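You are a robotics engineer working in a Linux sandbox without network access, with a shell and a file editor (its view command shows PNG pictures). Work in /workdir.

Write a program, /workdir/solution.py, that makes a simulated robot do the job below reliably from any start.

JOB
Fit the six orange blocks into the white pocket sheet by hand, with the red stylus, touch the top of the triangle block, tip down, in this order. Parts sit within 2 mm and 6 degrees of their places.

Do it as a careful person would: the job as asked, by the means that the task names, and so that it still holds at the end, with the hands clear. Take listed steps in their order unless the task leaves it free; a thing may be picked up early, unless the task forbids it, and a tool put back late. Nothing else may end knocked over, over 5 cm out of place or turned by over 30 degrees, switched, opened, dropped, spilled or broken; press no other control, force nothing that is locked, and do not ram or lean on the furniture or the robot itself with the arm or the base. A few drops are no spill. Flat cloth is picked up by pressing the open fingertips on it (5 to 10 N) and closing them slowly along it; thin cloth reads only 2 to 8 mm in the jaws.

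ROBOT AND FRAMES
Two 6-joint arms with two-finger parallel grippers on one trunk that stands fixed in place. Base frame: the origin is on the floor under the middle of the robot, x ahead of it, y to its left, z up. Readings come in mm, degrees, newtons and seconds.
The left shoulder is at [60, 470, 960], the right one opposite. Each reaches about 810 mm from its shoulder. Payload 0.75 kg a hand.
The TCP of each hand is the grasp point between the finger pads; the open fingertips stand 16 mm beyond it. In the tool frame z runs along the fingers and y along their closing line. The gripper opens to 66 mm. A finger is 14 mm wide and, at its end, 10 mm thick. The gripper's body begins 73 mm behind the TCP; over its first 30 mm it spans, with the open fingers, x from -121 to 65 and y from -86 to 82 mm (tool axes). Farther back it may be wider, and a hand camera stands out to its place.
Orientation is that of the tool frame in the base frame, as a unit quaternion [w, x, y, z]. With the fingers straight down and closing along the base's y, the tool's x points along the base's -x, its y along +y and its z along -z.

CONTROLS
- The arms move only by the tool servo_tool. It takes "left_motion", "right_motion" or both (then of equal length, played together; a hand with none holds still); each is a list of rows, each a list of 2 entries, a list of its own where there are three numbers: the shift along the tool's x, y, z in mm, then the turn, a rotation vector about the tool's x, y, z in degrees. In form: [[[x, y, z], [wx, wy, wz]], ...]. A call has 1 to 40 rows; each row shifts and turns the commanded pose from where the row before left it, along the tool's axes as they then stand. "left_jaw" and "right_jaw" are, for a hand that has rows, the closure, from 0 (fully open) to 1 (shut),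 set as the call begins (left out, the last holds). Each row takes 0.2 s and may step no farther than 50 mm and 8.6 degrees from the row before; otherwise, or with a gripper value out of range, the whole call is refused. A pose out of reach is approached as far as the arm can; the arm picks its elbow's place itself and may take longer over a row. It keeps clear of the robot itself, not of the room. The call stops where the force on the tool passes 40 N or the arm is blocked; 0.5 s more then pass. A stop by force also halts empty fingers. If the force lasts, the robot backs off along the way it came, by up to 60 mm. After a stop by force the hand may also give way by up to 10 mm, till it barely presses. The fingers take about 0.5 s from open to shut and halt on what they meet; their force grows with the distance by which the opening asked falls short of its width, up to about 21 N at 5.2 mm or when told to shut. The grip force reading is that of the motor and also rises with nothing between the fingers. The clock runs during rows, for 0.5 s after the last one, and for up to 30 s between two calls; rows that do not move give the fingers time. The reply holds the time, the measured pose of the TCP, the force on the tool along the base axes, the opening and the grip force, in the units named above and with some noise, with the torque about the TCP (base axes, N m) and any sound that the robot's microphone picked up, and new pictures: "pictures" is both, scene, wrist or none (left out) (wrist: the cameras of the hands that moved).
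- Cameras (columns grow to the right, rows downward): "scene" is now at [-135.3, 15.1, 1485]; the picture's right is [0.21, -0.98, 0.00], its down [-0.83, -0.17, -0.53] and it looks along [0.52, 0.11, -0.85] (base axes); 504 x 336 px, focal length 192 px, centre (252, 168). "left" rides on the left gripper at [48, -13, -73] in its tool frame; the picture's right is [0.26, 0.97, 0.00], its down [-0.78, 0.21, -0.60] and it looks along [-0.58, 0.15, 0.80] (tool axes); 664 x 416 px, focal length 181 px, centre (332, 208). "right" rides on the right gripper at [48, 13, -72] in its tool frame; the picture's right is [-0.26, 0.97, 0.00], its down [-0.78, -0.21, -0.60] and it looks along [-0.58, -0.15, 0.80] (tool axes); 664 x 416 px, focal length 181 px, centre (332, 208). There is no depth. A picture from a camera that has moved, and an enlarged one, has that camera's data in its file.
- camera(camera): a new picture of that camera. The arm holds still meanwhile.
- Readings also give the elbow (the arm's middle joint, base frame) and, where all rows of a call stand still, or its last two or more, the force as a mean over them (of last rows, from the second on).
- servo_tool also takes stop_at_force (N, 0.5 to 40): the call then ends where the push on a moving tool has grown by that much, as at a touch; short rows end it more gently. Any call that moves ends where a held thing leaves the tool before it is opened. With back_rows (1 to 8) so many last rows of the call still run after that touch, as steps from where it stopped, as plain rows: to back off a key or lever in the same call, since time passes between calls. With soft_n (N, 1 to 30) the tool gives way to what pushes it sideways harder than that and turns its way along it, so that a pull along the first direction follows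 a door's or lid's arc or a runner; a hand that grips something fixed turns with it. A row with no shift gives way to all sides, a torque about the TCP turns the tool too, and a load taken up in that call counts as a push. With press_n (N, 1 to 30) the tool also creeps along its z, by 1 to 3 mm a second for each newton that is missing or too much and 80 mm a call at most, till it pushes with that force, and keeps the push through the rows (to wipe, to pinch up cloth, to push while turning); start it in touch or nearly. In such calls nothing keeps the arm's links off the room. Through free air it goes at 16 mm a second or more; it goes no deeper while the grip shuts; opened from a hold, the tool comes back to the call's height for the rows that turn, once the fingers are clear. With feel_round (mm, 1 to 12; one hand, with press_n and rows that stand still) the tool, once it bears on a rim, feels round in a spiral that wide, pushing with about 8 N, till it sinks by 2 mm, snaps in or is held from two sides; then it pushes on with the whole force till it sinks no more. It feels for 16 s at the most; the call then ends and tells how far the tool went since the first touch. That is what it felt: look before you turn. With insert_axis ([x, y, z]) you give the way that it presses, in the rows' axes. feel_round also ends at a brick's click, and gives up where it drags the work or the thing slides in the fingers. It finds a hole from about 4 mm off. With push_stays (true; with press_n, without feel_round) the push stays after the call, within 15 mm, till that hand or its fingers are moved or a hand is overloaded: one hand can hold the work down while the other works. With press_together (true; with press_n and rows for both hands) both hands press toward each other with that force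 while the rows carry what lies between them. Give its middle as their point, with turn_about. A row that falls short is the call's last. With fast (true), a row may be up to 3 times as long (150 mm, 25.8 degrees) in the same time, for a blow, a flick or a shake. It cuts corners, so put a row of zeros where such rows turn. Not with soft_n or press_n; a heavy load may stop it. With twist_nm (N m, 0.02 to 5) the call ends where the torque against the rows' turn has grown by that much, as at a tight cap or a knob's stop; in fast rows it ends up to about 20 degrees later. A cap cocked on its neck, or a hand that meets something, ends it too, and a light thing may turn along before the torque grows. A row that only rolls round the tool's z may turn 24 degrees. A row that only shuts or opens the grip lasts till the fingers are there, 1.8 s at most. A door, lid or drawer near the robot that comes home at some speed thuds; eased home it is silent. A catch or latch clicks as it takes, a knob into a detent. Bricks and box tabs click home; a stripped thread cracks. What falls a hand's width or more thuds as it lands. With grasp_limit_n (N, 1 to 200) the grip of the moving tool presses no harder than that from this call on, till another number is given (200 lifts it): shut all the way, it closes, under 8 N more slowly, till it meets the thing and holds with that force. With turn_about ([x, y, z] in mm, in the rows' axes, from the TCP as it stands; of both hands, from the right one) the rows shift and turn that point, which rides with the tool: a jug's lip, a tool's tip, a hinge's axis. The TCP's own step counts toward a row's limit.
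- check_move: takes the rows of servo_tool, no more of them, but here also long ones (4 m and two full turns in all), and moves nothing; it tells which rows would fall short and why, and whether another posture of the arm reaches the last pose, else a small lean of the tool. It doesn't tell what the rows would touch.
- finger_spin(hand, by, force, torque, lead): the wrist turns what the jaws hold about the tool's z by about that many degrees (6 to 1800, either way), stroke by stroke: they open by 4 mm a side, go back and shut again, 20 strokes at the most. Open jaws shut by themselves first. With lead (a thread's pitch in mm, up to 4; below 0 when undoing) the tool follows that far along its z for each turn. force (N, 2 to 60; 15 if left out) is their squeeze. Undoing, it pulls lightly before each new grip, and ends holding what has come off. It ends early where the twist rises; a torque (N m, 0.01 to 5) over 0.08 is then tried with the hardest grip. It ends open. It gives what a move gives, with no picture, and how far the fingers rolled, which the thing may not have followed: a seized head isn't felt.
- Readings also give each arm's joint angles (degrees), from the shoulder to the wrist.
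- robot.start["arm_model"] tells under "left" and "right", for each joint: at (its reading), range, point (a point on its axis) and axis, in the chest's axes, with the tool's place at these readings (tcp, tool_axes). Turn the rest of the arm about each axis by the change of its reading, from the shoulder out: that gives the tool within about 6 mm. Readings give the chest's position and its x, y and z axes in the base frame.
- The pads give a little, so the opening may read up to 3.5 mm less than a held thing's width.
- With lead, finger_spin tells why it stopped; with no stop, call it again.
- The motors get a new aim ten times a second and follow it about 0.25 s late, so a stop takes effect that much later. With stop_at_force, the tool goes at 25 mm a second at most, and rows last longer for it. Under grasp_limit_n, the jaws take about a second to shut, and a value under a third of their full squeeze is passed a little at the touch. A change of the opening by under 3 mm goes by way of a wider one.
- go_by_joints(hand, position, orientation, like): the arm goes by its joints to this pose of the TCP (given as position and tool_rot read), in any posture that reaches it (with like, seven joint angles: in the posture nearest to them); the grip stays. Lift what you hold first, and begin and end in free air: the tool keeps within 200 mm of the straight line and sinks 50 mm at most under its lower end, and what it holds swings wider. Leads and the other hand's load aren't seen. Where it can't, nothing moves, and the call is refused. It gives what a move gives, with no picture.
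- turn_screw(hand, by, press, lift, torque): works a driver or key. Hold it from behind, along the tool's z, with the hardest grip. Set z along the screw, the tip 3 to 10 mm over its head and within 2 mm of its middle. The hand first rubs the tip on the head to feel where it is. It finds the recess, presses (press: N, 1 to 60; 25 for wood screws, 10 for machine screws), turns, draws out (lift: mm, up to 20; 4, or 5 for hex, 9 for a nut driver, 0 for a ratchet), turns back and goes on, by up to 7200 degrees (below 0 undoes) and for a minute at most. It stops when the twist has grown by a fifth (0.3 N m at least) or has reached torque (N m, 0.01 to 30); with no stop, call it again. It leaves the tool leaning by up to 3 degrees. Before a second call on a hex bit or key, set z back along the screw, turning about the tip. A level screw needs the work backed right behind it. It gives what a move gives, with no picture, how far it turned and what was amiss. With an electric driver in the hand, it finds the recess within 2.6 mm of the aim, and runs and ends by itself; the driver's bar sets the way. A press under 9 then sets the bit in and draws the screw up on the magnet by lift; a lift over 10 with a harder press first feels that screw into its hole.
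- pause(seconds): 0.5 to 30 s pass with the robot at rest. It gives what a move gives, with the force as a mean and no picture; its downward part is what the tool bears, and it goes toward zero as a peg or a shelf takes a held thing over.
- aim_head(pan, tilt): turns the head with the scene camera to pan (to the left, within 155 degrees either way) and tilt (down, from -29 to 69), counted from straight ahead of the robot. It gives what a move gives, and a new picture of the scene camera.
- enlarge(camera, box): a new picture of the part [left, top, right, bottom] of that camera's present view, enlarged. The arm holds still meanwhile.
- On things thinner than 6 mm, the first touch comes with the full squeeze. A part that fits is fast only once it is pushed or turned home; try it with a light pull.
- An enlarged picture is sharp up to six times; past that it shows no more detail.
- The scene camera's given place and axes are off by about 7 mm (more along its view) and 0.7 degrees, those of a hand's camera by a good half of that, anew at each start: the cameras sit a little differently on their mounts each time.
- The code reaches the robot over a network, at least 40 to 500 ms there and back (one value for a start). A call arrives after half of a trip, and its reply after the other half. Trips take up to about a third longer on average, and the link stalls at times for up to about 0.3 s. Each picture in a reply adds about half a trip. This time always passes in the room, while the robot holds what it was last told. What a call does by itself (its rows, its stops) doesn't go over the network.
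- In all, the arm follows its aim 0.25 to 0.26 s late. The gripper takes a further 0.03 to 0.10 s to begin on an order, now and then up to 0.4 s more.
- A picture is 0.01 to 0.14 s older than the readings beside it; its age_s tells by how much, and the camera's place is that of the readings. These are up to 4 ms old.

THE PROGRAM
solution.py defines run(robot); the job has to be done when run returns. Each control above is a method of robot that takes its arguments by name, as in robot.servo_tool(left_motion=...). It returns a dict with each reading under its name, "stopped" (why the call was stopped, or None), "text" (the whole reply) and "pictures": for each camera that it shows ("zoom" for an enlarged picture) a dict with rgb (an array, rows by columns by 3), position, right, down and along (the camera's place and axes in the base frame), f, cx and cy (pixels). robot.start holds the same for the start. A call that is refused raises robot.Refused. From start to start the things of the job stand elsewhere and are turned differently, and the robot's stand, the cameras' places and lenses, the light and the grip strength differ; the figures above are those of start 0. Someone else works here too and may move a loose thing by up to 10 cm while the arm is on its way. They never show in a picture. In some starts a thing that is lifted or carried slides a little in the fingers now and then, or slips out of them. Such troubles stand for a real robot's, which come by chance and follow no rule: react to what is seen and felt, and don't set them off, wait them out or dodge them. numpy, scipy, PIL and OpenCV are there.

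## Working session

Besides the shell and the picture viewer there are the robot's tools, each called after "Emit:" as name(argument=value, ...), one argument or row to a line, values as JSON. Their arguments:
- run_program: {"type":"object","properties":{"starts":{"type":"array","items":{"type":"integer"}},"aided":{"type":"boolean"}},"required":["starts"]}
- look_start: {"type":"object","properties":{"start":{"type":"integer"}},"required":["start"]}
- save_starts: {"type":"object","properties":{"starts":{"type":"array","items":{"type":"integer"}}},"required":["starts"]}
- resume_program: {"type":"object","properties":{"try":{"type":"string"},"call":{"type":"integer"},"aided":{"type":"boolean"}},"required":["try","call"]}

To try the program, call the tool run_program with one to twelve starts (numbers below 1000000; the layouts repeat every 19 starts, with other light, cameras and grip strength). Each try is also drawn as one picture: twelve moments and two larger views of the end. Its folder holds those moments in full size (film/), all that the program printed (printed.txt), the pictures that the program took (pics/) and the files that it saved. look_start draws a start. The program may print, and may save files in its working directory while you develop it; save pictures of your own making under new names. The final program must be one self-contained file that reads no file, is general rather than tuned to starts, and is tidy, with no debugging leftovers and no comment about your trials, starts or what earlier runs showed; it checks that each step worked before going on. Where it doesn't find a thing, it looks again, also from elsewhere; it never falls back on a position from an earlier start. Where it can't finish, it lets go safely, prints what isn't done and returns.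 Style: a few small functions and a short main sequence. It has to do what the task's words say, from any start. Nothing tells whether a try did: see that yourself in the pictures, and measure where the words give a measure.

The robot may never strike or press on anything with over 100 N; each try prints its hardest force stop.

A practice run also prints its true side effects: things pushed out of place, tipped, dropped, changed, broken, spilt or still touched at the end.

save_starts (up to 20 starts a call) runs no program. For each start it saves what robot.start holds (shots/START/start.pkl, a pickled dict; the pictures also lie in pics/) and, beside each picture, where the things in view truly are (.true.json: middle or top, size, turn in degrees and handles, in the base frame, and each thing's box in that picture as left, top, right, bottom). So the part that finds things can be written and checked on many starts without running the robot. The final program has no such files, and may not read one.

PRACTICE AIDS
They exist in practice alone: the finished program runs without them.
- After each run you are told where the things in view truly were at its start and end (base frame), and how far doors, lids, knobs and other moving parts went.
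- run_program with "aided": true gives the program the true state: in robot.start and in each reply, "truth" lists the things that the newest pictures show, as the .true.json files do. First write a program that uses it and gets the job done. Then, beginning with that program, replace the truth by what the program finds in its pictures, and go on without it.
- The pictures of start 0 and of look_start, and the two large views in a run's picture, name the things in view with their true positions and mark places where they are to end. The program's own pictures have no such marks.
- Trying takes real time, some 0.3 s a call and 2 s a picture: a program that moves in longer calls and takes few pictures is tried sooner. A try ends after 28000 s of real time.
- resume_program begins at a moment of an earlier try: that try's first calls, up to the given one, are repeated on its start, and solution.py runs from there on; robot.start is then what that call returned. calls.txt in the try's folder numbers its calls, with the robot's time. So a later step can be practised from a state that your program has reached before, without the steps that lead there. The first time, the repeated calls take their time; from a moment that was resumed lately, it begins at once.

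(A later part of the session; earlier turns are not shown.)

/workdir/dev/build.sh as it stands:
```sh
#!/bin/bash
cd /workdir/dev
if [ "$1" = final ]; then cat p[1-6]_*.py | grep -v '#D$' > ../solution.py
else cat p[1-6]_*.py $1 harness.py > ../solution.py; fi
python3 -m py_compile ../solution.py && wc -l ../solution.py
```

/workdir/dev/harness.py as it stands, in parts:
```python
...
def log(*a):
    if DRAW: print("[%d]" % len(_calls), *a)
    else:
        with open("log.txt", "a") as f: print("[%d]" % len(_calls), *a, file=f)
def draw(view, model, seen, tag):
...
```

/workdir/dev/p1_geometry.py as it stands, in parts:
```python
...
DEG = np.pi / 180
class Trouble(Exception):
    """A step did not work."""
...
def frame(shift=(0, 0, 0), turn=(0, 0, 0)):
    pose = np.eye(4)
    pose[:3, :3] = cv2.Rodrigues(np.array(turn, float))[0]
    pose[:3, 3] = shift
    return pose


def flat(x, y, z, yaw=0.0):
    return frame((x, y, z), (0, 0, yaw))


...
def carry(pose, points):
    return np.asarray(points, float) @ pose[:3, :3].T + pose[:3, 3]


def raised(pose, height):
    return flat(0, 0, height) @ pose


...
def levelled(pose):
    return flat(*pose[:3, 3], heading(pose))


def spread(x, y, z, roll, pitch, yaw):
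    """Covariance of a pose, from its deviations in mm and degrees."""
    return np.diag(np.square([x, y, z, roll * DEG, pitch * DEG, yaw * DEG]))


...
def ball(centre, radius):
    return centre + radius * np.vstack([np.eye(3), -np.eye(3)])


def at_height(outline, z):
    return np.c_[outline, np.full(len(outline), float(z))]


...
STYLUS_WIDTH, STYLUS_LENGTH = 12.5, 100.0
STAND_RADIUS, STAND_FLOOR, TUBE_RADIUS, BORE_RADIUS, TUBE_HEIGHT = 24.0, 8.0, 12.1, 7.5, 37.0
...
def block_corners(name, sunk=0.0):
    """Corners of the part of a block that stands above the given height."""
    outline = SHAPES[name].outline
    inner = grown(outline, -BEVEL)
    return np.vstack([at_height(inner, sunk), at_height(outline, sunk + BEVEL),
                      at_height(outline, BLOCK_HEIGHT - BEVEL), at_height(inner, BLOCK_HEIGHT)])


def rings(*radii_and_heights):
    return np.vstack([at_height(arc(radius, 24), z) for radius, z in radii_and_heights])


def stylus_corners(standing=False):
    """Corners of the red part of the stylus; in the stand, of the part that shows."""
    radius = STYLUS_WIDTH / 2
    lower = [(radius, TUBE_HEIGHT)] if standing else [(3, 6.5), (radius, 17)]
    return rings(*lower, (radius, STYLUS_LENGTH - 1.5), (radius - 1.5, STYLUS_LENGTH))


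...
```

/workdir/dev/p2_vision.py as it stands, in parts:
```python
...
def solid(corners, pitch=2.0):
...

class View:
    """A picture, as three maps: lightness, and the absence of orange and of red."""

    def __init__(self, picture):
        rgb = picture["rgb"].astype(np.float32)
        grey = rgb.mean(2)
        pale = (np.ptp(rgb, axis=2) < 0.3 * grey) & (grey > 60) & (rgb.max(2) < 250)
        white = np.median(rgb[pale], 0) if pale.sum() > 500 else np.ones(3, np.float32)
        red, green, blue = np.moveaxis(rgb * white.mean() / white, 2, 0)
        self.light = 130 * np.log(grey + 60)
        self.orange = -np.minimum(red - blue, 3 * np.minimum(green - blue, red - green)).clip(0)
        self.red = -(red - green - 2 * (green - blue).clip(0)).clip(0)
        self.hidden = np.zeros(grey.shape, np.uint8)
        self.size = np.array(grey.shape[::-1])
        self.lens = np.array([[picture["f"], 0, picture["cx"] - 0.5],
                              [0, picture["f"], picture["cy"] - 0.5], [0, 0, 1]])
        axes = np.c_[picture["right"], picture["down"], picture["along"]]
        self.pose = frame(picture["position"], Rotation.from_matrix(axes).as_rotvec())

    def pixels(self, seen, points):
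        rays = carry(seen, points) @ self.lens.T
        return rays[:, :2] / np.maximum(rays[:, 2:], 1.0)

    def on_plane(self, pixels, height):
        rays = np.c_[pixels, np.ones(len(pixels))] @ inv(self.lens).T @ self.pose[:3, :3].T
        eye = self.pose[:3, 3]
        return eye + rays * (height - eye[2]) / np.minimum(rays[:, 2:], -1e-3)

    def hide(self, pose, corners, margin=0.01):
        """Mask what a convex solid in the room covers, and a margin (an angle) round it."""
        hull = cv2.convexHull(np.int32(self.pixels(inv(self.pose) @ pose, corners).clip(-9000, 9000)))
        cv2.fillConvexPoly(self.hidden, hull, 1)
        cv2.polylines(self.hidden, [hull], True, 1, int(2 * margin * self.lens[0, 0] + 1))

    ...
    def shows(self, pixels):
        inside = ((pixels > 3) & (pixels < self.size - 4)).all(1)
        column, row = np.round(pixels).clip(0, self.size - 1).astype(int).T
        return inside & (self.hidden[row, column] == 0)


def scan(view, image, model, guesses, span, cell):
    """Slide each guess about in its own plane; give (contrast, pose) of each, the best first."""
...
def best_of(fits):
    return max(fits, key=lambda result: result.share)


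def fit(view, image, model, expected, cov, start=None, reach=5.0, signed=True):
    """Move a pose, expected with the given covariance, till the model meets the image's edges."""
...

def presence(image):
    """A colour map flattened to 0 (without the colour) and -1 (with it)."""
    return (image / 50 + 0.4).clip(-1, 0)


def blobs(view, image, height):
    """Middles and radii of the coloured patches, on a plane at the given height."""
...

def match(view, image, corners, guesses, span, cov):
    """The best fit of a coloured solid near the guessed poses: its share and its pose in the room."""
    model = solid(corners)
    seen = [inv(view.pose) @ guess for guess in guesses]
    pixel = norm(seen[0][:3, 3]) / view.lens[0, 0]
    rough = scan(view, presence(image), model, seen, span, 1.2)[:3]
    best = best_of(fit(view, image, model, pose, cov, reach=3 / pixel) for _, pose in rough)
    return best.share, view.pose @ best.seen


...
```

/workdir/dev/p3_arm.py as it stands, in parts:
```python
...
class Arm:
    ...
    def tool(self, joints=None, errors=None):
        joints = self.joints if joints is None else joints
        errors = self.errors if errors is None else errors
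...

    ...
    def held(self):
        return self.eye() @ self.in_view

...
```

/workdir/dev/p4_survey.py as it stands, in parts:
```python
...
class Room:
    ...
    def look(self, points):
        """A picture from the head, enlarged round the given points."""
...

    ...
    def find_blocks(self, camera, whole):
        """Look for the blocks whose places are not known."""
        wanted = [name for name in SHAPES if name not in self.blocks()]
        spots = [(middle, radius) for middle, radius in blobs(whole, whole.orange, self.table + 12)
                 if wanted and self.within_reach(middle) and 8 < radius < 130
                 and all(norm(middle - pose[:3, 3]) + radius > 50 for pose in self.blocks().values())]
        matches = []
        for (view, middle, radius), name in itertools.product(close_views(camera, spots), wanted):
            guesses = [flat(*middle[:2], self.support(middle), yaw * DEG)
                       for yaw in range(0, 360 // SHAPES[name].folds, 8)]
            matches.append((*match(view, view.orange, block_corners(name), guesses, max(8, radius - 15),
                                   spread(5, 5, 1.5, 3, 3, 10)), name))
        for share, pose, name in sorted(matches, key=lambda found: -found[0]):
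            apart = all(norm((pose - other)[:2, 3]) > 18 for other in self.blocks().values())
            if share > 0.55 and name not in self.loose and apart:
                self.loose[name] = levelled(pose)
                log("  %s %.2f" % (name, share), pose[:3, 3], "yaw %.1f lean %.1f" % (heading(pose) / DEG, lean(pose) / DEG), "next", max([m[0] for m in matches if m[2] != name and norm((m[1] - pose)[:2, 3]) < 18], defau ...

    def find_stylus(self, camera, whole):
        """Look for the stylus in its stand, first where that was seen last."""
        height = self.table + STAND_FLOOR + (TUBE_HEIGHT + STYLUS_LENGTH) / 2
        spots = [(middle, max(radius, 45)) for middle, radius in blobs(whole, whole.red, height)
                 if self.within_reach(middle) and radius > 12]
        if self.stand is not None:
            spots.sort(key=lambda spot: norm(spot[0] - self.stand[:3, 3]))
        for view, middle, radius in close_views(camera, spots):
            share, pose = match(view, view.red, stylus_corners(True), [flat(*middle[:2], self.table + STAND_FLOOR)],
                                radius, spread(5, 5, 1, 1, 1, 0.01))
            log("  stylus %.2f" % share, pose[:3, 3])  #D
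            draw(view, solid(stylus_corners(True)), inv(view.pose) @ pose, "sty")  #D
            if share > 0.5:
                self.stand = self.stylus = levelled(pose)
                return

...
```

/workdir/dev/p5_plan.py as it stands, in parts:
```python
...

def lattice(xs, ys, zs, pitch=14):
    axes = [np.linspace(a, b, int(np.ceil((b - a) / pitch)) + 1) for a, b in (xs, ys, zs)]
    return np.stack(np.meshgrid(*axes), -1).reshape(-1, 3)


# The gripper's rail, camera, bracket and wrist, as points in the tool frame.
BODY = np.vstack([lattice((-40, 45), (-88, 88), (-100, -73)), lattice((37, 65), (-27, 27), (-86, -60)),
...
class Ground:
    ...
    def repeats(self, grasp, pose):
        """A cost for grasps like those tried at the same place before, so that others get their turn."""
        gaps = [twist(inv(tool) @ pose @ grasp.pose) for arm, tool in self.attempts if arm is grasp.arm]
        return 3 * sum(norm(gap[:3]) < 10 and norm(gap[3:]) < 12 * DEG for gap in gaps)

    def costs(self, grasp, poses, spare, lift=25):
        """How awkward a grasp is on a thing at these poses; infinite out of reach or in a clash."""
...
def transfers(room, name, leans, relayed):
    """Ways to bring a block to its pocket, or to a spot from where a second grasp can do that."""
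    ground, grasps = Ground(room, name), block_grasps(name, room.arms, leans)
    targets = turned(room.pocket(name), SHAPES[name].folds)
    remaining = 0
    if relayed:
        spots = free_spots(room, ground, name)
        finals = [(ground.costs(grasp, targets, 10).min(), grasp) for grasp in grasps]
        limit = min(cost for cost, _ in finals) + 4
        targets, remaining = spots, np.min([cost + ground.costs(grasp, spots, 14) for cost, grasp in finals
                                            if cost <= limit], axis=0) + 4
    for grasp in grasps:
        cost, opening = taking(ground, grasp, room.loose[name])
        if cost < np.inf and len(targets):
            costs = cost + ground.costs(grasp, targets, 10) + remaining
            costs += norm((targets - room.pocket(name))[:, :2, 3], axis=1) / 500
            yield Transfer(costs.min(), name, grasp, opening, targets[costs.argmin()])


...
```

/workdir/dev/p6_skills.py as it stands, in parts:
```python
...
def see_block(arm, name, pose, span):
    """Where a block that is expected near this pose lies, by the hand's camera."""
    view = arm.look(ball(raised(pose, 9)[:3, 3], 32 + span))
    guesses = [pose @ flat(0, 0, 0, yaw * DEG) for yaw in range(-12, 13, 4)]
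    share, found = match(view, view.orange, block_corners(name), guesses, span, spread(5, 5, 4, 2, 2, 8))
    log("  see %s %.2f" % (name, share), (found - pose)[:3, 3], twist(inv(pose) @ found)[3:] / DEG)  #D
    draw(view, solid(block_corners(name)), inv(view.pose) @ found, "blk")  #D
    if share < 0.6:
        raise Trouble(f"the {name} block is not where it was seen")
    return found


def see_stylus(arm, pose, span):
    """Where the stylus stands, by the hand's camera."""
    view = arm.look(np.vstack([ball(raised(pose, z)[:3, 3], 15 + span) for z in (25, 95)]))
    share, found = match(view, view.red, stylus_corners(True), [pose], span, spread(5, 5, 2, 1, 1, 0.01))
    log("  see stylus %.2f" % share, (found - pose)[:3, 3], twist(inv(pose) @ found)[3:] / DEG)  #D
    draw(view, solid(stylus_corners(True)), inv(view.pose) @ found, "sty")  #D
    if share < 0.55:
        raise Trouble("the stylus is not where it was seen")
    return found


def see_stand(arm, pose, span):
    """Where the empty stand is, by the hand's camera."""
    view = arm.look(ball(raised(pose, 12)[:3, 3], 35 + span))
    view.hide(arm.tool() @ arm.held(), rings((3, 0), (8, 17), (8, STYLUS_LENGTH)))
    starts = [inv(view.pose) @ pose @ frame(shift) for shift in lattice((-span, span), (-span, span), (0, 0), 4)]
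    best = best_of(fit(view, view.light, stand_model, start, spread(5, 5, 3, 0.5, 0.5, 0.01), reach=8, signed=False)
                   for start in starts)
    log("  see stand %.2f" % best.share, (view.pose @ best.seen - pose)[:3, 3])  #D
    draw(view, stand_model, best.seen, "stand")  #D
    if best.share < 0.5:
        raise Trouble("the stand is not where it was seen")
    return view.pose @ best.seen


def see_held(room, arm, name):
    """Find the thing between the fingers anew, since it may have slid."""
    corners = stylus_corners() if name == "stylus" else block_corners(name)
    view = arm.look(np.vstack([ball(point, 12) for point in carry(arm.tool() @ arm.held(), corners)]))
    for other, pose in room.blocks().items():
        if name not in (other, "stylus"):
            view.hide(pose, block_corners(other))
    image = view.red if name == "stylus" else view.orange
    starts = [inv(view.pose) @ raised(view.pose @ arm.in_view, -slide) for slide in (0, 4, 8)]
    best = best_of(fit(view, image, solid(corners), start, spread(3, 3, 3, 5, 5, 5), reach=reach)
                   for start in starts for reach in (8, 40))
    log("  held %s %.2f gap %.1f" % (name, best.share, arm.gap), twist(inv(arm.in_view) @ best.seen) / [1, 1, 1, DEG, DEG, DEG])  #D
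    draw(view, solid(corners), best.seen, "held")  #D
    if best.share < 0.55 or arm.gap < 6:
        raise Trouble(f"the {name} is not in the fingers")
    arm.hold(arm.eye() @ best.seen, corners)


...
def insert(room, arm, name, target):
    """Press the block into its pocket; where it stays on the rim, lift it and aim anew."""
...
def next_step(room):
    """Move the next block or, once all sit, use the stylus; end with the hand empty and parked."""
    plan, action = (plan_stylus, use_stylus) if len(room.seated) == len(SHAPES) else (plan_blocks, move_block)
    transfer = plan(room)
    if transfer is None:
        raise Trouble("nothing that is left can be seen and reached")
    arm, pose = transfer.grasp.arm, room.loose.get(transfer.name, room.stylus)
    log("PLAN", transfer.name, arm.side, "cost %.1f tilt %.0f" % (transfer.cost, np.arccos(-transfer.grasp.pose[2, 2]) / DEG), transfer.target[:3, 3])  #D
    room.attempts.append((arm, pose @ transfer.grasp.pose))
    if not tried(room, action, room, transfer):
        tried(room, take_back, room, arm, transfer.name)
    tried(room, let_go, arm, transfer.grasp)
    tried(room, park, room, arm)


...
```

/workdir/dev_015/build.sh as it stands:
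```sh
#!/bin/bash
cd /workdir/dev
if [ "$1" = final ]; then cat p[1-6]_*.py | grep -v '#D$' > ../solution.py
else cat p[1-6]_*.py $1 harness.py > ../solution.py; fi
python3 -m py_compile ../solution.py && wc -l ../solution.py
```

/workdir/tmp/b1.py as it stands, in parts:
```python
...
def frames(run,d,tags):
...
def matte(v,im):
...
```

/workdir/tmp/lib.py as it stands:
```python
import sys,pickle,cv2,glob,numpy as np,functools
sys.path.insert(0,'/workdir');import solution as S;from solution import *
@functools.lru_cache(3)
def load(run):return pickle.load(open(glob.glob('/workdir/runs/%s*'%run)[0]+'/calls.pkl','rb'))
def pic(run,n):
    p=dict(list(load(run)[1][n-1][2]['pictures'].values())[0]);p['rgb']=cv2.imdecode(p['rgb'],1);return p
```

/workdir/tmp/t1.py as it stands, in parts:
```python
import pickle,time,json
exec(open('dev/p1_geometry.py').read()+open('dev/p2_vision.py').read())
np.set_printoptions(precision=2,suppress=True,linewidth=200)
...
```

```bash
cd /workdir && cp -r dev dev_016 && python3 - <<'EOF'
import re
def sub(f,a,b):
    s=open('dev/'+f).read();assert s.count(a)==1,(f,a,s.count(a));open('dev/'+f,'w').write(s.replace(a,b))
sub('p2_vision.py','''class View:
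    """A picture, as three maps: lightness, and the absence of orange and of red."""
''','''def matte(colour, brightest):
    """From 0 to -100: how fully each pixel is covered by a coloured thing, lit or in shade."""
    core = cv2.erode(np.float32(colour > 0.28 * (brightest + 25)), np.ones((5, 5)))
    full = (cv2.GaussianBlur(colour * core, (0, 0), 3) + 0.2) / (cv2.GaussianBlur(core, (0, 0), 3) + 0.002)
    return -100 * np.maximum(core, (colour / full).clip(0, 1))


class View:
    """A picture, as three maps: lightness, and the absence of orange and of red."""
''')
sub('p2_vision.py','''        self.orange = -np.minimum(red - blue, 3 * np.minimum(green - blue, red - green)).clip(0)
        self.red = -(red - green - 2 * (green - blue).clip(0)).clip(0)
''','''        self.orange = matte(np.minimum(red - blue, 3 * np.minimum(green - blue, red - green)), red)
        self.red = matte(red - green - 2 * (green - blue).clip(0), red)
''')
sub('p2_vision.py','''def presence(image):
    """A colour map flattened to 0 (without the colour) and -1 (with it)."""
    return (image / 50 + 0.4).clip(-1, 0)


''','''def fit_solid(view, image, corners, starts, reaches):
    """The best fit of a coloured solid. It keeps its lean, unless another fits clearly better."""
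    steady, tilted = (best_of(fit(view, image, solid(corners), start, spread(4, 4, 2, tilt, tilt, 8), reach=reach)
                              for start in starts for reach in reaches) for tilt in (0.3, 6))
    return tilted if tilted.share > steady.share + 0.1 else steady


''')
sub('p2_vision.py','''def match(view, image, corners, guesses, span, cov):
    """The best fit of a coloured solid near the guessed poses: its share and its pose in the room."""
    model = solid(corners)
    seen = [inv(view.pose) @ guess for guess in guesses]
    pixel = norm(seen[0][:3, 3]) / view.lens[0, 0]
    rough = scan(view, presence(image), model, seen, span, 1.2)[:3]
    best = best_of(fit(view, image, model, pose, cov, reach=3 / pixel) for _, pose in rough)
    return best.share, view.pose @ best.seen
''','''def match(view, image, corners, guesses, span):
    """The best fit of a coloured solid near the guessed poses: its share and its pose in the room."""
    seen = [inv(view.pose) @ guess for guess in guesses]
    starts = [start for _, start in scan(view, image, solid(corners), seen, span, 1.2)[:3]]
    best = fit_solid(view, image, corners, starts, [view.pixel_span(seen[0], 3)])
    return best.share, view.pose @ best.seen


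def search(view, image, model, pose, span, signed=True):
    """Like match, for a round, upright thing that may be seen from the side."""
    seen = inv(view.pose) @ pose
    starts = [seen @ frame(shift) for shift in lattice((-span, span), (-span, span), (0, 0), 4)]
    best = best_of(fit(view, image, model, start, spread(4, 4, 2, 0.5, 0.5, 0.01),
                       reach=view.pixel_span(seen, 2), signed=signed) for start in starts)
    return best.share, view.pose @ best.seen
''')
sub('p2_vision.py','''    def on_plane(self''','''    def pixel_span(self, seen, length):
        return length * self.lens[0, 0] / norm(seen[:3, 3])

    def on_plane(self''')
sub('p5_plan.py','''def lattice(xs, ys, zs, pitch=14):
    axes = [np.linspace(a, b, int(np.ceil((b - a) / pitch)) + 1) for a, b in (xs, ys, zs)]
    return np.stack(np.meshgrid(*axes), -1).reshape(-1, 3)


''','')
sub('p1_geometry.py','''def at_height(''','''def lattice(xs, ys, zs, pitch=14):
    axes = [np.linspace(a, b, int(np.ceil((b - a) / pitch)) + 1) for a, b in (xs, ys, zs)]
    return np.stack(np.meshgrid(*axes), -1).reshape(-1, 3)


def at_height(''')
sub('p4_survey.py','''            matches.append((*match(view, view.orange, block_corners(name), guesses, max(8, radius - 15),
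                                   spread(5, 5, 1.5, 3, 3, 10)), name))
''','''            matches.append((*match(view, view.orange, block_corners(name), guesses, max(8, radius - 15)), name))
''')
sub('p4_survey.py','''            share, pose = match(view, view.red, stylus_corners(True), [flat(*middle[:2], self.table + STAND_FLOOR)],
                                radius, spread(5, 5, 1, 1, 1, 0.01))
''','''            guess = flat(*middle[:2], self.table + STAND_FLOOR)
            share, pose = match(view, view.red, stylus_corners(True), [guess], radius)
''')
sub('p6_skills.py','''guesses, span, spread(5, 5, 4, 2, 2, 8))''','''guesses, span)''')
sub('p6_skills.py','''    if share < 0.6:
        raise Trouble(f"the {name} block is not''','''    if share < 0.6 or abs((found - pose)[2, 3]) > 7:
        raise Trouble(f"the {name} block is not''')
sub('p6_skills.py','''match(view, view.red, stylus_corners(True), [pose], span, spread(5, 5, 2, 1, 1, 0.01))''','''search(view, view.red, solid(stylus_corners(True)), pose, span)''')
sub('p6_skills.py','''    view = arm.look(ball(raised(pose, 12)[:3, 3], 35 + span))
    view.hide(arm.tool() @ arm.held(), rings((3, 0), (8, 17), (8, STYLUS_LENGTH)))
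    starts = [inv(view.pose) @ pose @ frame(shift) for shift in lattice((-span, span), (-span, span), (0, 0), 4)]
    best = best_of(fit(view, view.light, stand_model, start, spread(5, 5, 3, 0.5, 0.5, 0.01), reach=8, signed=False)
                   for start in starts)
    log("  see stand %.2f" % best.share, (view.pose @ best.seen - pose)[:3, 3])  #D
    draw(view, stand_model, best.seen, "stand")  #D
    if best.share < 0.5:
        raise Trouble("the stand is not where it was seen")
    return view.pose @ best.seen
''','''    view = arm.look(np.vstack([ball(pose[:3, 3], 40 + span), carry(arm.tool(), arm.load)]))
    view.hide(arm.tool() @ arm.held(), rings((3, 0), (8, 17), (8, STYLUS_LENGTH)))
    share, found = search(view, view.light, stand_model, pose, span, signed=False)
    log("  see stand %.2f" % share, (found - pose)[:3, 3])  #D
    draw(view, stand_model, inv(view.pose) @ found, "stand")  #D
    if share < 0.45:
        raise Trouble("the stand is not where it was seen")
    return found
''')
sub('p6_skills.py','''    best = best_of(fit(view, image, solid(corners), start, spread(3, 3, 3, 5, 5, 5), reach=reach)
                   for start in starts for reach in (8, 40))
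''','''    best = fit_solid(view, image, corners, starts, (8, 40))
''')
sub('p6_skills.py','''room.attempts.append((arm, pose @ transfer.grasp.pose))''','''room.attempts.append((transfer.name, arm, pose @ transfer.grasp.pose))''')
sub('p5_plan.py','''for arm, tool in self.attempts if''','''for _, arm, tool in self.attempts if''')
sub('p5_plan.py','''        targets, remaining = spots, np.min([cost + ground.costs(grasp, spots, 14) for cost, grasp in finals
                                            if cost <= limit], axis=0) + 4
''','''        onward = [cost + ground.costs(grasp, spots, 14) for cost, grasp in finals if cost <= limit]
        moves = sum(attempt[0] == name for attempt in room.attempts)
        targets, remaining = spots, np.min(onward, axis=0) + 4 * (1 + moves)
''')
EOF
dev/build.sh; (python3 dev/replay.py 016_start13 > tmp/r13.txt 2>&1); grep -v "settle\|tray\|calib" tmp/r13.txt | cut -c1-130 | head -60; grep -n "see \|diverges\|Trace" tmp/r13.txt | tail -20
```

```text
1343 ../solution.py
[6] sheet share 1.00
[8]   trapezoid 0.99 [ 448.03 -216.87  744.16] yaw -148.3 lean 0.0 next 0.61
[8]   diamond 0.98 [297.75 -93.98 748.36] yaw 174.6 lean 0.0 next 0.56
[8]   triangle 0.95 [ 248.14 -211.2   744.04] yaw 97.3 lean 0.1 next 0.5
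[8]   semicircle 0.94 [241.36 -14.56 744.07] yaw -102.6 lean 0.1 next 0.66
[8]   square 0.82 [367.75 -93.46 748.44] yaw 96.4 lean 0.0 next 0.39
[8]   pentagon 0.80 [356.31 -34.36 748.42] yaw 52.2 lean 0.0 next 0.65
[9]   stylus 0.99 [486.23 -65.6  753.56]
[9] survey: sheet [355.26 146.45 757.44] -89.60 seated [] loose ['diamond', 'pentagon', 'semicircle', 'square', 'trapezoid', 'tria
[18] errors [ 0.16 -0.23 -0.13 -1.4  -0.09  1.53] [-0.21  3.74 -6.47  5.71 -5.11 -2.24] [ 0.25 -0.09 -0.14]
[27] errors [ 0.62  0.17 -0.28 -1.24 -0.96 -3.35] [-1.95 -0.02 -5.37  1.75 -0.69 -7.66] [ 0.31 -0.05 -0.15]
[29] sheet share 1.00
[31]   diamond 0.99 [297.78 -94.   748.33] yaw 174.6 lean 0.0 next 0.56
[31]   trapezoid 0.99 [ 447.96 -216.82  744.21] yaw -148.4 lean 0.0 next 0.6
[31]   triangle 0.95 [ 248.13 -211.18  744.06] yaw 97.3 lean 0.1 next 0.49
[31]   semicircle 0.95 [241.4  -14.55 744.07] yaw -102.5 lean 0.1 next 0.66
[31]   square 0.81 [367.69 -93.43 748.53] yaw 96.4 lean 0.0 next 0.39
[31]   pentagon 0.80 [356.3  -34.37 748.43] yaw 52.2 lean 0.0 next 0.67
[32]   stylus 0.99 [486.13 -65.61 753.62]
[32] survey: sheet [355.26 146.45 757.44] -89.60 seated [] loose ['diamond', 'pentagon', 'semicircle', 'square', 'trapezoid', 'tri
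[32] PLAN pentagon right cost 0.6 tilt 8 [319.75  76.2  751.44]
[35]   see pentagon 1.00 [-1.57 -0.18 -1.05] [ 0.03 -0.07 -0.24]
[37]   see pentagon 0.93 [ 0.23 -0.11  0.26] [-0.04 -0.1  -0.03]
[39]   sunk [-0.36 -0.36  0.25]
[40]   gripped gap 36.8 of 38.0 [-0.16 -1.22  0.27]
[41]   held pentagon 0.94 gap 36.8 [-0.62 -0.84  0.   -0.04 -0.02  0.34]
[45]   held pentagon 1.00 gap 36.8 [ 0.23 -0.03 -0.57 -0.04  0.03  0.01]
[48]   held pentagon 1.00 gap 36.8 [-0.08  0.01  0.11 -0.08 -0.01 -0.06]
[50]   pressed 2.5 [ 0.35  0.66 -1.08  0.43 -0.    0.34]
[56] sheet share 1.00
[56]   sits? pentagon share 0.83 xy 1.3 z 1.2
[58]   trapezoid 1.00 [ 448.  -216.8  744.3] yaw -148.0 lean 0.0 next 0.61
[58]   diamond 0.99 [297.76 -93.99 748.36] yaw 174.6 lean 0.0 next 0.48
[58]   triangle 0.96 [ 248.12 -211.16  744.06] yaw 97.3 lean 0.1 next 0.5
[58]   semicircle 0.94 [241.14 -14.66 744.34] yaw -102.9 lean 0.1 next 0.66
[58]   square 0.78 [367.79 -93.46 748.4 ] yaw 96.4 lean 0.0 next 0.35
[59]   stylus 0.96 [486.09 -65.56 753.64]
[59] survey: sheet [355.13 146.21 757.44] -89.58 seated ['pentagon'] loose ['diamond', 'semicircle', 'square', 'trapezoid', 'trian
[59] PLAN diamond left cost 2.0 tilt 8 [390.61 216.47 751.44]
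[63]   see diamond 0.99 [-3.49 -1.82  2.01] [ 0.08  0.05 -0.04]
[65]   see diamond 0.95 [-0.34 -0.31 -0.01] [ 0.1   0.05 -0.05]
[68]   sunk [-0.08 -0.56  0.86]
[69]   gripped gap 25.3 of 26.3 [-0.   -0.46  2.46]
[70]   held diamond 1.00 gap 25.3 [ 1.16 -0.1   1.97  0.01  0.02  0.33]
[75]   held diamond 1.00 gap 25.3 [ 0.   -0.15 -0.22 -0.02  0.09 -0.22]
[78]   held diamond 1.00 gap 25.3 [-0.03  0.01  0.12  0.03  0.03  0.09]
[80]   pressed 2.5 [-0.99 -0.36 -0.27 -0.25  0.22  0.12]
[86] sheet share 1.00
[86]   sits? diamond share 0.79 xy 1.4 z 0.9
[86]   sits? pentagon share 0.84 xy 1.3 z 1.3
[88]   trapezoid 0.98 [ 447.69 -216.81  744.38] yaw -149.0 lean 0.0 next 0.51
[88]   triangle 0.93 [ 248.1  -211.21  744.08] yaw 97.4 lean 0.1 next 0.49
[88]   square 0.79 [367.7  -93.43 748.51] yaw 96.4 lean 0.0 next 0.37
[89]   stylus 0.00 [ 444.41 -111.71  753.44]
[90]   stylus 0.25 [ 483.94 -115.26  753.7 ]
[90] survey: sheet [355.03 146.39 757.44] -89.51 seated ['diamond', 'pentagon'] loose ['square', 'trapezoid', 'triangle']
[90] LOOKOUT right 0.8
[91] LAG [ 16.01  -2.38  16.01   0.47 -28.65  -0.22] [ -0.64  -9.1  104.24   0.83  85.87   3.19]
replay diverges at 91 go_by_joints
32:[35]   see pentagon 1.00 [-1.57 -0.18 -1.05] [ 0.03 -0.07 -0.24]
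34:[37]   see pentagon 0.93 [ 0.23 -0.11  0.26] [-0.04 -0.1  -0.03]
57:[63]   see diamond 0.99 [-3.49 -1.82  2.01] [ 0.08  0.05 -0.04]
59:[65]   see diamond 0.95 [-0.34 -0.31 -0.01] [ 0.1   0.05 -0.05]
84:replay diverges at 91 go_by_joints
```

```bash
cd /workdir && cat > tmp/b2.py <<'EOF'
import sys;sys.path.insert(0,'/workdir/tmp')
from lib import *
rows=[]
for run,n in (('016_start13',8),('016_start13',7),('016_start5',8),('016_start9',8),('016_start17',9),('016_start17',8)):
    p=pic(run,n);v=View(p)
    rgb=p['rgb'][...,::-1];m=np.uint8(-v.orange*2.5)
    rows.append(np.hstack([rgb,np.dstack([m]*3)]))
cv2.imwrite('/workdir/tmp/a.png',cv2.resize(np.vstack([np.hstack(rows[i:i+2]) for i in range(0,6,2)]),None,fx=.9,fy=.9,interpolation=cv2.INTER_AREA))
EOF
python3 tmp/b2.py
```

```text
Traceback (most recent call last):
  File "/workdir/tmp/b2.py", line 5, in <module>
    p=pic(run,n);v=View(p)
  File "/workdir/tmp/lib.py", line 6, in pic
    p=dict(list(load(run)[1][n-1][2]['pictures'].values())[0]);p['rgb']=cv2.imdecode(p['rgb'],1);return p
                ~~~~^^^^^
  File "/workdir/tmp/lib.py", line 4, in load
    def load(run):return pickle.load(open(glob.glob('/workdir/runs/%s*'%run)[0]+'/calls.pkl','rb'))
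                                     ~~~~^^^^^^^^^^^^^^^^^^^^^^^^^^^^^^^^^^^^^^^^^^^^^^^^^^^^^^^^^
FileNotFoundError: [Errno 2] No such file or directory: '/workdir/runs/016_start17/calls.pkl'
```

View /workdir/tmp/a.png

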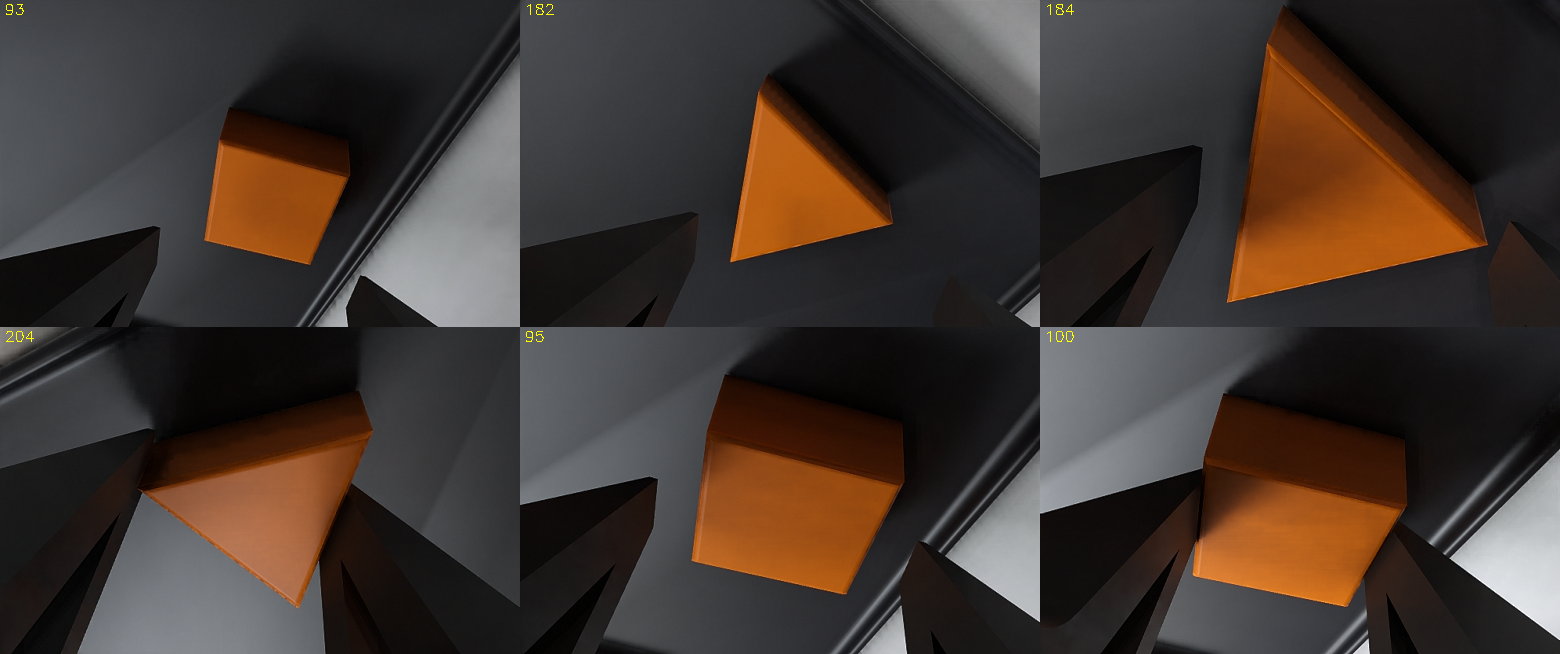

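```bash
cd /workdir && sed -i "s/('016_start17',9),('016_start17',8)/('016_start5',7),('016_start9',7)/" tmp/b2.py && python3 tmp/b2.py
```

```text
(no output)
```

View /workdir/tmp/a.png

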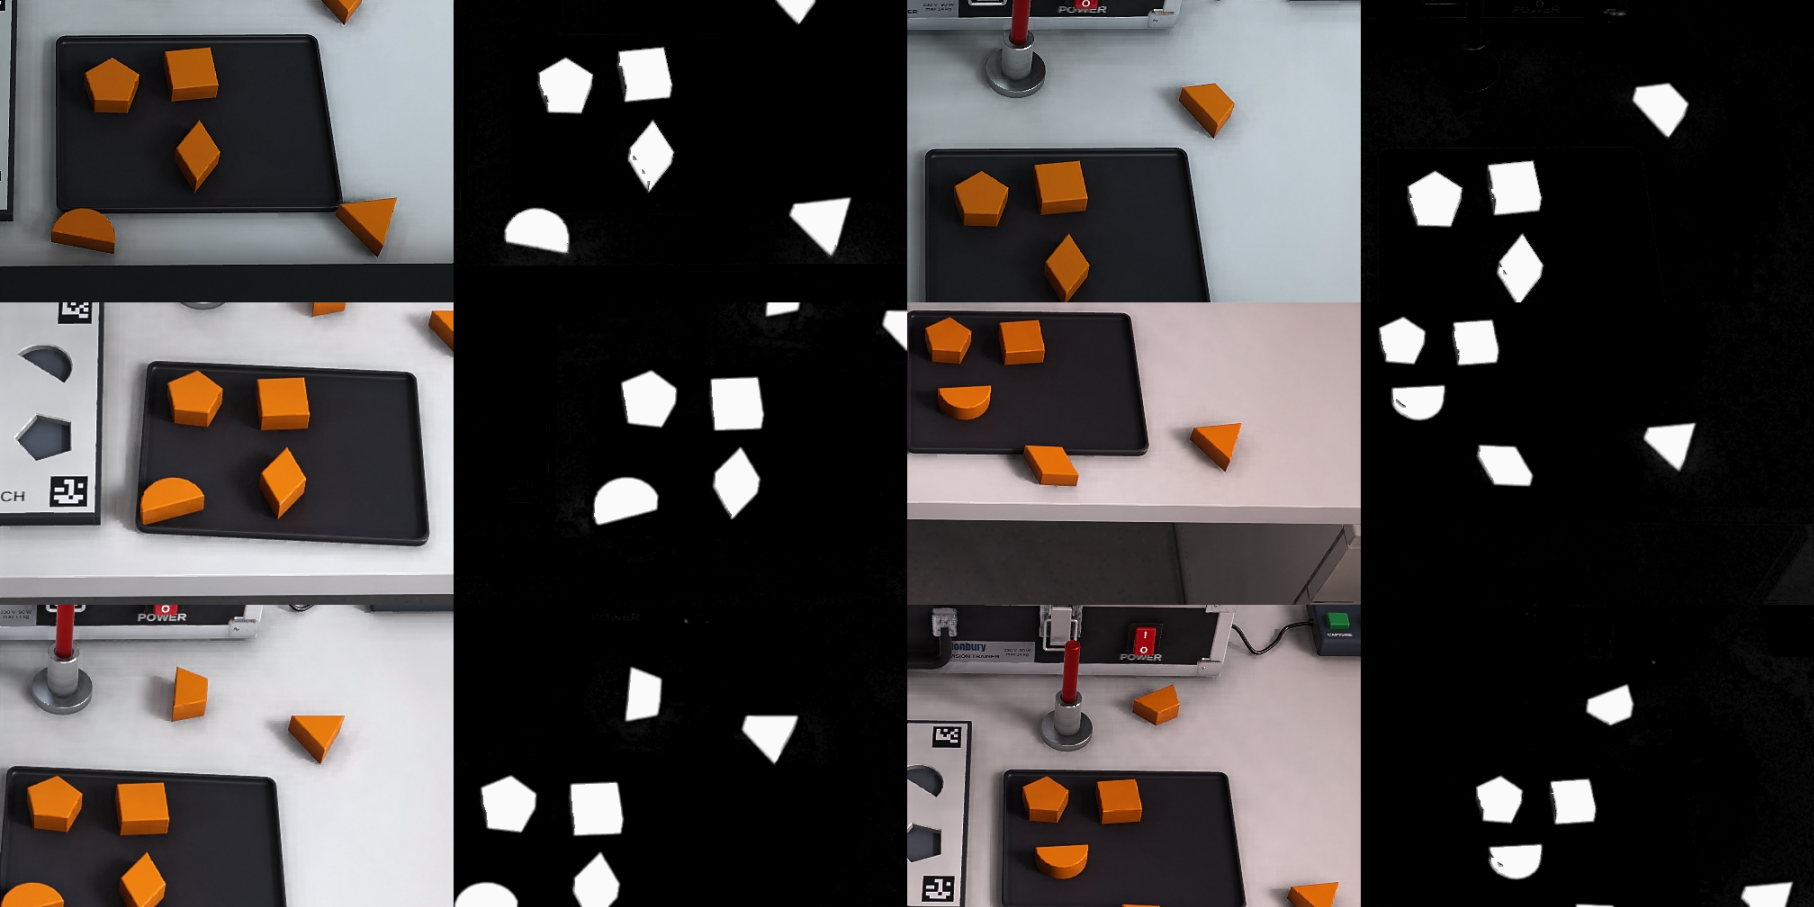

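```bash
cd /workdir && cat > tmp/b3.py <<'EOF'
import sys,re;sys.path.insert(0,'/workdir/tmp')
from lib import *
import b1
# collect: (picture, pose, hidden, corners, seen)
items=[]
for run,d in (('016_start13','draw13'),('016_start5','draw5'),('016_start9','draw9')):
    for n,tag,name,v,seen in b1.frames(run,d,('blk','held')):
        if name!='stylus' and not(run=='016_start13' and n in(182,184)):items.append(('hand',pic(run,n),v.hidden,block_corners(name),seen))
    L=open(glob.glob('/workdir/runs/%s*'%run)[0]+'/log.txt').read().split('\n')
    k=0
    for l in L:
        m=re.match(r'\[(\d+)\] +(\w+) \d\.\d\d \[(.*)\] yaw (\S+)',l)
        if m:
            k+=1
            if k%2:continue
            pose=flat(*map(float,m[3].split()),float(m[4])*DEG)
            for n in (int(m[1]),int(m[1])-1):
                if load(run)[1][n-1][0]!='enlarge':continue
                p=pic(run,n);v=View(p)
                if not v.shows(v.pixels(inv(v.pose)@pose,ball(np.zeros(3),35))).all():continue
                s,f=match(v,v.orange,block_corners(m[2]),[pose],25)
                if s>.6:items.append(('head',p,v.hidden,block_corners(m[2]),inv(v.pose)@f))
pickle.dump(items,open('/workdir/tmp/items.pkl','wb'));print(len(items))
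EOF
python3 tmp/b3.py; cat > tmp/b4.py <<'EOF'
import sys,re;sys.path.insert(0,'/workdir/tmp')
from lib import *
items=pickle.load(open('/workdir/tmp/items.pkl','rb'))
def chans(p):
    rgb=p['rgb'].astype(np.float32);grey=rgb.mean(2)
    pale=(np.ptp(rgb,axis=2)<0.3*grey)&(grey>60)&(rgb.max(2)<250)
    white=np.median(rgb[pale],0) if pale.sum()>500 else np.ones(3,np.float32)
    return np.moveaxis(rgb*white.mean()/white,2,0)
def mt(c,b,th=.28,close=0,er=5,sg=3,off=25):
    core=np.float32(c>th*(b+off))
    if close:core=cv2.dilate(core,np.ones((close,close)))
    core=cv2.erode(core,np.ones((er+max(close-1,0),)*2))
    full=(cv2.GaussianBlur(c*core,(0,0),sg)+.2)/(cv2.GaussianBlur(core,(0,0),sg)+.002)
    return -100*np.maximum(core,(c/full).clip(0,1))
V={'lin':lambda c,r:-c.clip(0),'m':lambda c,r:mt(c,r),'th22':lambda c,r:mt(c,r,.22),'th22c':lambda c,r:mt(c,r,.22,3),'th28c':lambda c,r:mt(c,r,.28,3),
 'th22e3':lambda c,r:mt(c,r,.22,0,3,1.5),'th28e3':lambda c,r:mt(c,r,.28,0,3,1.5),'th28e3c':lambda c,r:mt(c,r,.28,3,3,1.5),'th22s1.5':lambda c,r:mt(c,r,.22,3,5,1.5),'th35e3c':lambda c,r:mt(c,r,.35,3,3,1.5)}
res={}
for kind,p,hid,corners,seen in items:
    v=View(p);v.hidden=hid;r,g,b=chans(p)
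    for k in (3,5):
      c=np.minimum(r-b,np.minimum(k*(g-b),3*(r-g)))
      for name,f in V.items():
        R=fit(v,f(c,r),solid(corners),seen,spread(4,4,2,.5,.5,8),reach=4)
        if name=='lin' and k==3:ref=R.seen
        res.setdefault((k,name),{}).setdefault(kind,[]).append((R.share,(R.seen-ref)[2,3]))
for k,d in res.items():
    print(k,*['%s mean %.3f p10 %.2f min %.2f dz %.2f|'%(kind,np.mean(a:=np.array(x)[:,0]),np.percentile(a,10),a.min(),np.array(x)[:,1].mean()) for kind,x in d.items()])
EOF
python3 tmp/b4.py
```

```text
184
(3, 'lin') hand mean 0.920 p10 0.77 min 0.61 dz 0.00| head mean 0.882 p10 0.77 min 0.62 dz 0.00|
(3, 'm') hand mean 0.928 p10 0.84 min 0.57 dz 0.04| head mean 0.876 p10 0.79 min 0.62 dz 0.01|
(3, 'th22') hand mean 0.930 p10 0.85 min 0.56 dz 0.06| head mean 0.880 p10 0.79 min 0.61 dz 0.04|
(3, 'th22c') hand mean 0.928 p10 0.84 min 0.61 dz 0.06| head mean 0.877 p10 0.78 min 0.61 dz 0.06|
(3, 'th28c') hand mean 0.926 p10 0.84 min 0.56 dz 0.04| head mean 0.871 p10 0.77 min 0.62 dz 0.03|
(3, 'th22e3') hand mean 0.956 p10 0.89 min 0.79 dz -0.32| head mean 0.953 p10 0.91 min 0.61 dz -0.74|
(3, 'th28e3') hand mean 0.951 p10 0.88 min 0.79 dz -0.23| head mean 0.942 p10 0.87 min 0.61 dz -0.56|
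(3, 'th28e3c') hand mean 0.950 p10 0.88 min 0.78 dz -0.25| head mean 0.947 p10 0.87 min 0.61 dz -0.58|
(3, 'th22s1.5') hand mean 0.945 p10 0.87 min 0.63 dz -0.04| head mean 0.913 p10 0.80 min 0.61 dz 0.01|
(3, 'th35e3c') hand mean 0.945 p10 0.87 min 0.61 dz -0.16| head mean 0.928 p10 0.83 min 0.61 dz -0.38|
(5, 'lin') hand mean 0.925 p10 0.79 min 0.61 dz -0.06| head mean 0.910 p10 0.77 min 0.66 dz -0.02|
(5, 'm') hand mean 0.934 p10 0.84 min 0.64 dz -0.03| head mean 0.919 p10 0.82 min 0.68 dz 0.06|
(5, 'th22') hand mean 0.942 p10 0.85 min 0.65 dz -0.03| head mean 0.925 p10 0.85 min 0.65 dz 0.09|
(5, 'th22c') hand mean 0.941 p10 0.85 min 0.65 dz -0.04| head mean 0.933 p10 0.86 min 0.65 dz 0.13|
(5, 'th28c') hand mean 0.934 p10 0.84 min 0.64 dz -0.03| head mean 0.921 p10 0.82 min 0.68 dz 0.10|
(5, 'th22e3') hand mean 0.958 p10 0.89 min 0.76 dz -0.50| head mean 0.951 p10 0.79 min 0.66 dz -1.02|
(5, 'th28e3') hand mean 0.956 p10 0.89 min 0.65 dz -0.39| head mean 0.957 p10 0.81 min 0.74 dz -0.86|
(5, 'th28e3c') hand mean 0.957 p10 0.89 min 0.76 dz -0.41| head mean 0.959 p10 0.84 min 0.74 dz -0.90|
(5, 'th22s1.5') hand mean 0.953 p10 0.87 min 0.65 dz -0.14| head mean 0.959 p10 0.90 min 0.70 dz -0.05|
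(5, 'th35e3c') hand mean 0.955 p10 0.88 min 0.65 dz -0.30| head mean 0.962 p10 0.89 min 0.74 dz -0.72|
```

```bash
cd /workdir && python3 - <<'EOF'
def sub(f,a,b):
    s=open('dev/'+f).read();assert s.count(a)==1,(f,a,s.count(a));open('dev/'+f,'w').write(s.replace(a,b))
sub('p2_vision.py','''    core = cv2.erode(np.float32(colour > 0.28 * (brightest + 25)), np.ones((5, 5)))
    full = (cv2.GaussianBlur(colour * core, (0, 0), 3) + 0.2) / (cv2.GaussianBlur(core, (0, 0), 3) + 0.002)
    return -100 * np.maximum(core, (colour / full).clip(0, 1))
''','''    core = cv2.dilate(np.float32(colour > 0.23 * (brightest + 25)), np.ones((3, 3)))
    core = cv2.erode(core, np.ones((7, 7)))
    total, weight = (cv2.GaussianBlur(image, (0, 0), 1.5) for image in (colour.clip(0) * core, core))
    return -100 * np.maximum(core, (colour * (weight + 0.002) / (total + 0.2)).clip(0, 1))
''')
sub('p2_vision.py','''matte(np.minimum(red - blue, 3 * np.minimum(green - blue, red - green)), red)''','''matte(np.minimum(red - blue, 5 * np.minimum(green - blue, red - green)), red)''')
EOF
dev/build.sh; cat > tmp/b2.py <<'EOF'
import sys;sys.path.insert(0,'/workdir/tmp')
from lib import *
rows=[]
for run,n in (('016_start13',9),('016_start13',254),('016_start13',265),('016_start5',302),('016_start9',325),('016_start9',333),('016_start9',7),('016_start13',204),('016_start5',315)):
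    p=pic(run,n);v=View(p)
    rgb=p['rgb'][...,::-1];m=np.uint8(np.dstack([-v.red*2.5,-v.orange*2.5,-v.orange*2.5]))
    rows.append(cv2.resize(np.hstack([rgb,m]),(620,200),interpolation=cv2.INTER_AREA))
cv2.imwrite('/workdir/tmp/a.png',np.vstack([np.hstack(rows[i:i+3]) for i in range(0,9,3)]))
EOF
python3 tmp/b2.py
```

```text
1344 ../solution.py
```

View /workdir/tmp/a.png

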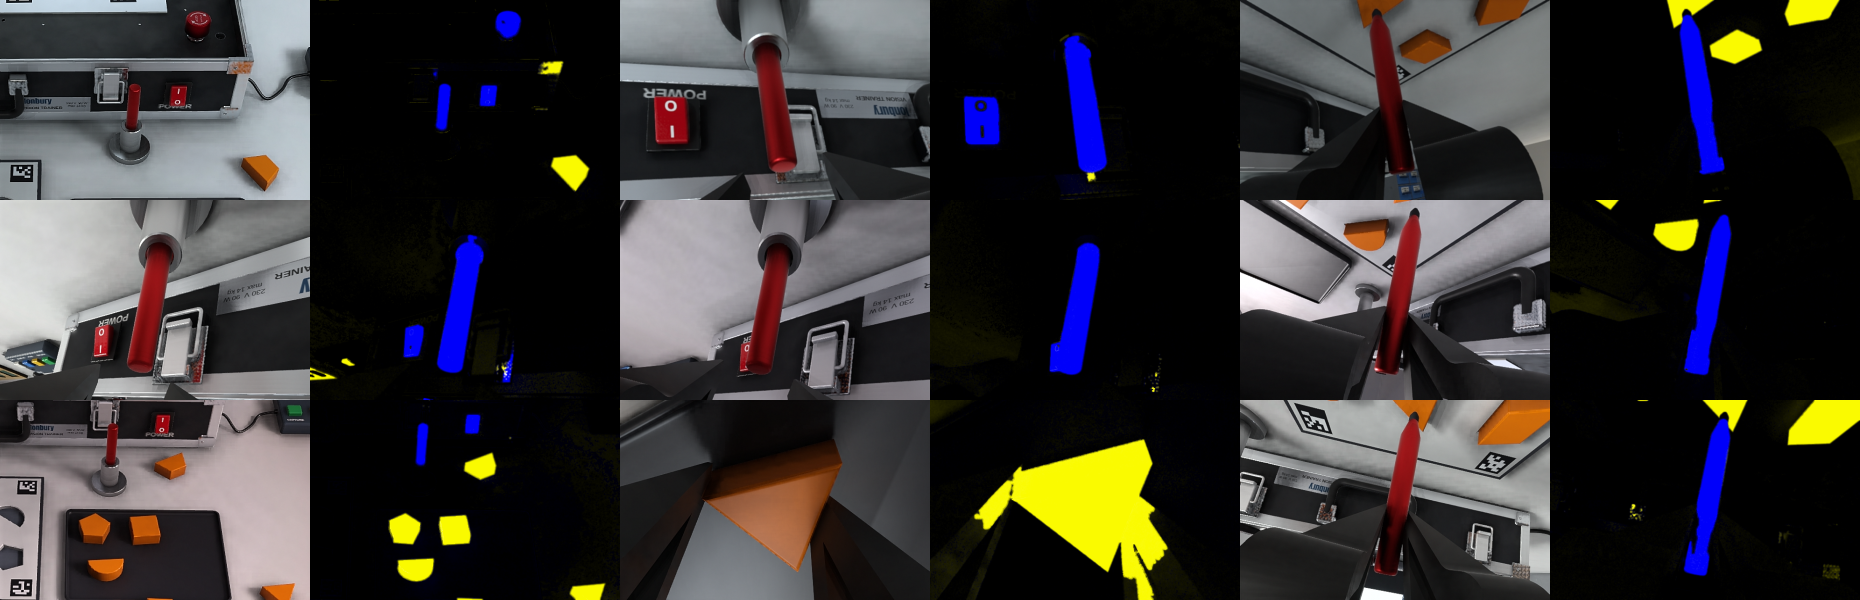

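```bash
cd /workdir && sed -i 's/colour > 0.23 \*/colour > 0.26 */' dev/p2_vision.py && dev/build.sh && cat > tmp/b5.py <<'EOF'
import sys,time;sys.path.insert(0,'/workdir/tmp')
from lib import *
rng=np.random.default_rng(0)
for run,d in (('016_start13','draw13'),('016_start5','draw5'),('016_start9','draw9'),('015_start0','draw0'),('015_start4','draw4')):
    for f in sorted(glob.glob('/workdir/tmp/%s/*_sty.pkl'%d)+glob.glob('/workdir/tmp/%s/*_stand.pkl'%d)):
        n,seen,pose,hidden=pickle.load(open(f,'rb'))
        if load(run)[1][n-1][1].get('camera')=='scene':continue
        v=View(pic(run,n));v.pose=pose;v.hidden=hidden;P=pose@seen
        for k in range(2):
            t=time.time()
            if 'sty' in f:s,F=search(v,v.red,solid(stylus_corners(True)),levelled(P)@frame([*rng.uniform(-14,14,2),rng.normal()*2]),18)
            else:s,F=search(v,v.light,stand_model,levelled(P)@frame([*rng.uniform(-6,6,2),rng.normal()*2]),8,False)
            print(run,f[-13:],'%.2f'%s,(F-P)[:3,3],'%.1fs'%(time.time()-t))
EOF
python3 tmp/b5.py
```

```text
1344 ../solution.py
016_start13 3/252_sty.pkl 0.88 [-1.24 -0.37  0.11] 1.8s
016_start13 3/252_sty.pkl 0.88 [-0.98 -0.31  0.01] 1.7s
016_start13 3/254_sty.pkl 0.85 [-1.34 -0.36 -0.22] 2.0s
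016_start13 3/254_sty.pkl 0.83 [-1.9  -0.48 -0.07] 2.0s
016_start13 272_stand.pkl 0.47 [ 1.77  0.06 -3.07] 0.6s
016_start13 272_stand.pkl 0.56 [-0.22 -0.08  0.08] 0.6s
016_start5 5/297_sty.pkl 0.86 [-2.78  1.53  0.7 ] 1.8s
016_start5 5/297_sty.pkl 0.86 [-2.79  1.52  0.72] 1.8s
016_start5 5/302_sty.pkl 0.82 [-0.14  0.1  -0.18] 2.0s
016_start5 5/302_sty.pkl 0.83 [-0.45  0.3  -0.09] 1.9s
016_start5 322_stand.pkl 0.32 [-0.91 -0.47 -2.71] 0.7s
016_start5 322_stand.pkl 0.39 [-2.33  0.63 -0.42] 0.8s
016_start9 9/322_sty.pkl 0.77 [-0.18  0.17 -0.02] 1.9s
016_start9 9/322_sty.pkl 0.68 [-2.45  1.91  0.95] 2.0s
016_start9 9/325_sty.pkl 0.76 [-0.8  0.7 -0. ] 1.8s
016_start9 9/325_sty.pkl 0.72 [-0.99  0.88  0.08] 1.8s
016_start9 343_stand.pkl 0.58 [-0.1   0.07  0.09] 0.7s
016_start9 343_stand.pkl 0.57 [ 0.3  -0.28 -0.64] 0.6s
016_start9 349_stand.pkl 0.57 [-0.38  0.21  0.42] 0.6s
016_start9 349_stand.pkl 0.57 [ 0.03 -0.02 -0.07] 0.7s
015_start0 0/269_sty.pkl 0.85 [-2.86  2.06  2.18] 2.1s
015_start0 0/269_sty.pkl 0.85 [-2.56  1.84  1.94] 2.2s
015_start0 0/272_sty.pkl 0.83 [-3.81  2.78  2.06] 2.0s
015_start0 0/272_sty.pkl 0.84 [-3.92  2.86  2.07] 2.1s
015_start4 4/323_sty.pkl 0.84 [-4.16 -1.14  2.67] 1.7s
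015_start4 4/323_sty.pkl 0.83 [-3.61 -0.89  2.32] 1.8s
015_start4 4/325_sty.pkl 0.83 [-4.53 -0.69  1.97] 1.9s
015_start4 4/325_sty.pkl 0.83 [-3.96 -0.57  1.68] 1.8s
```

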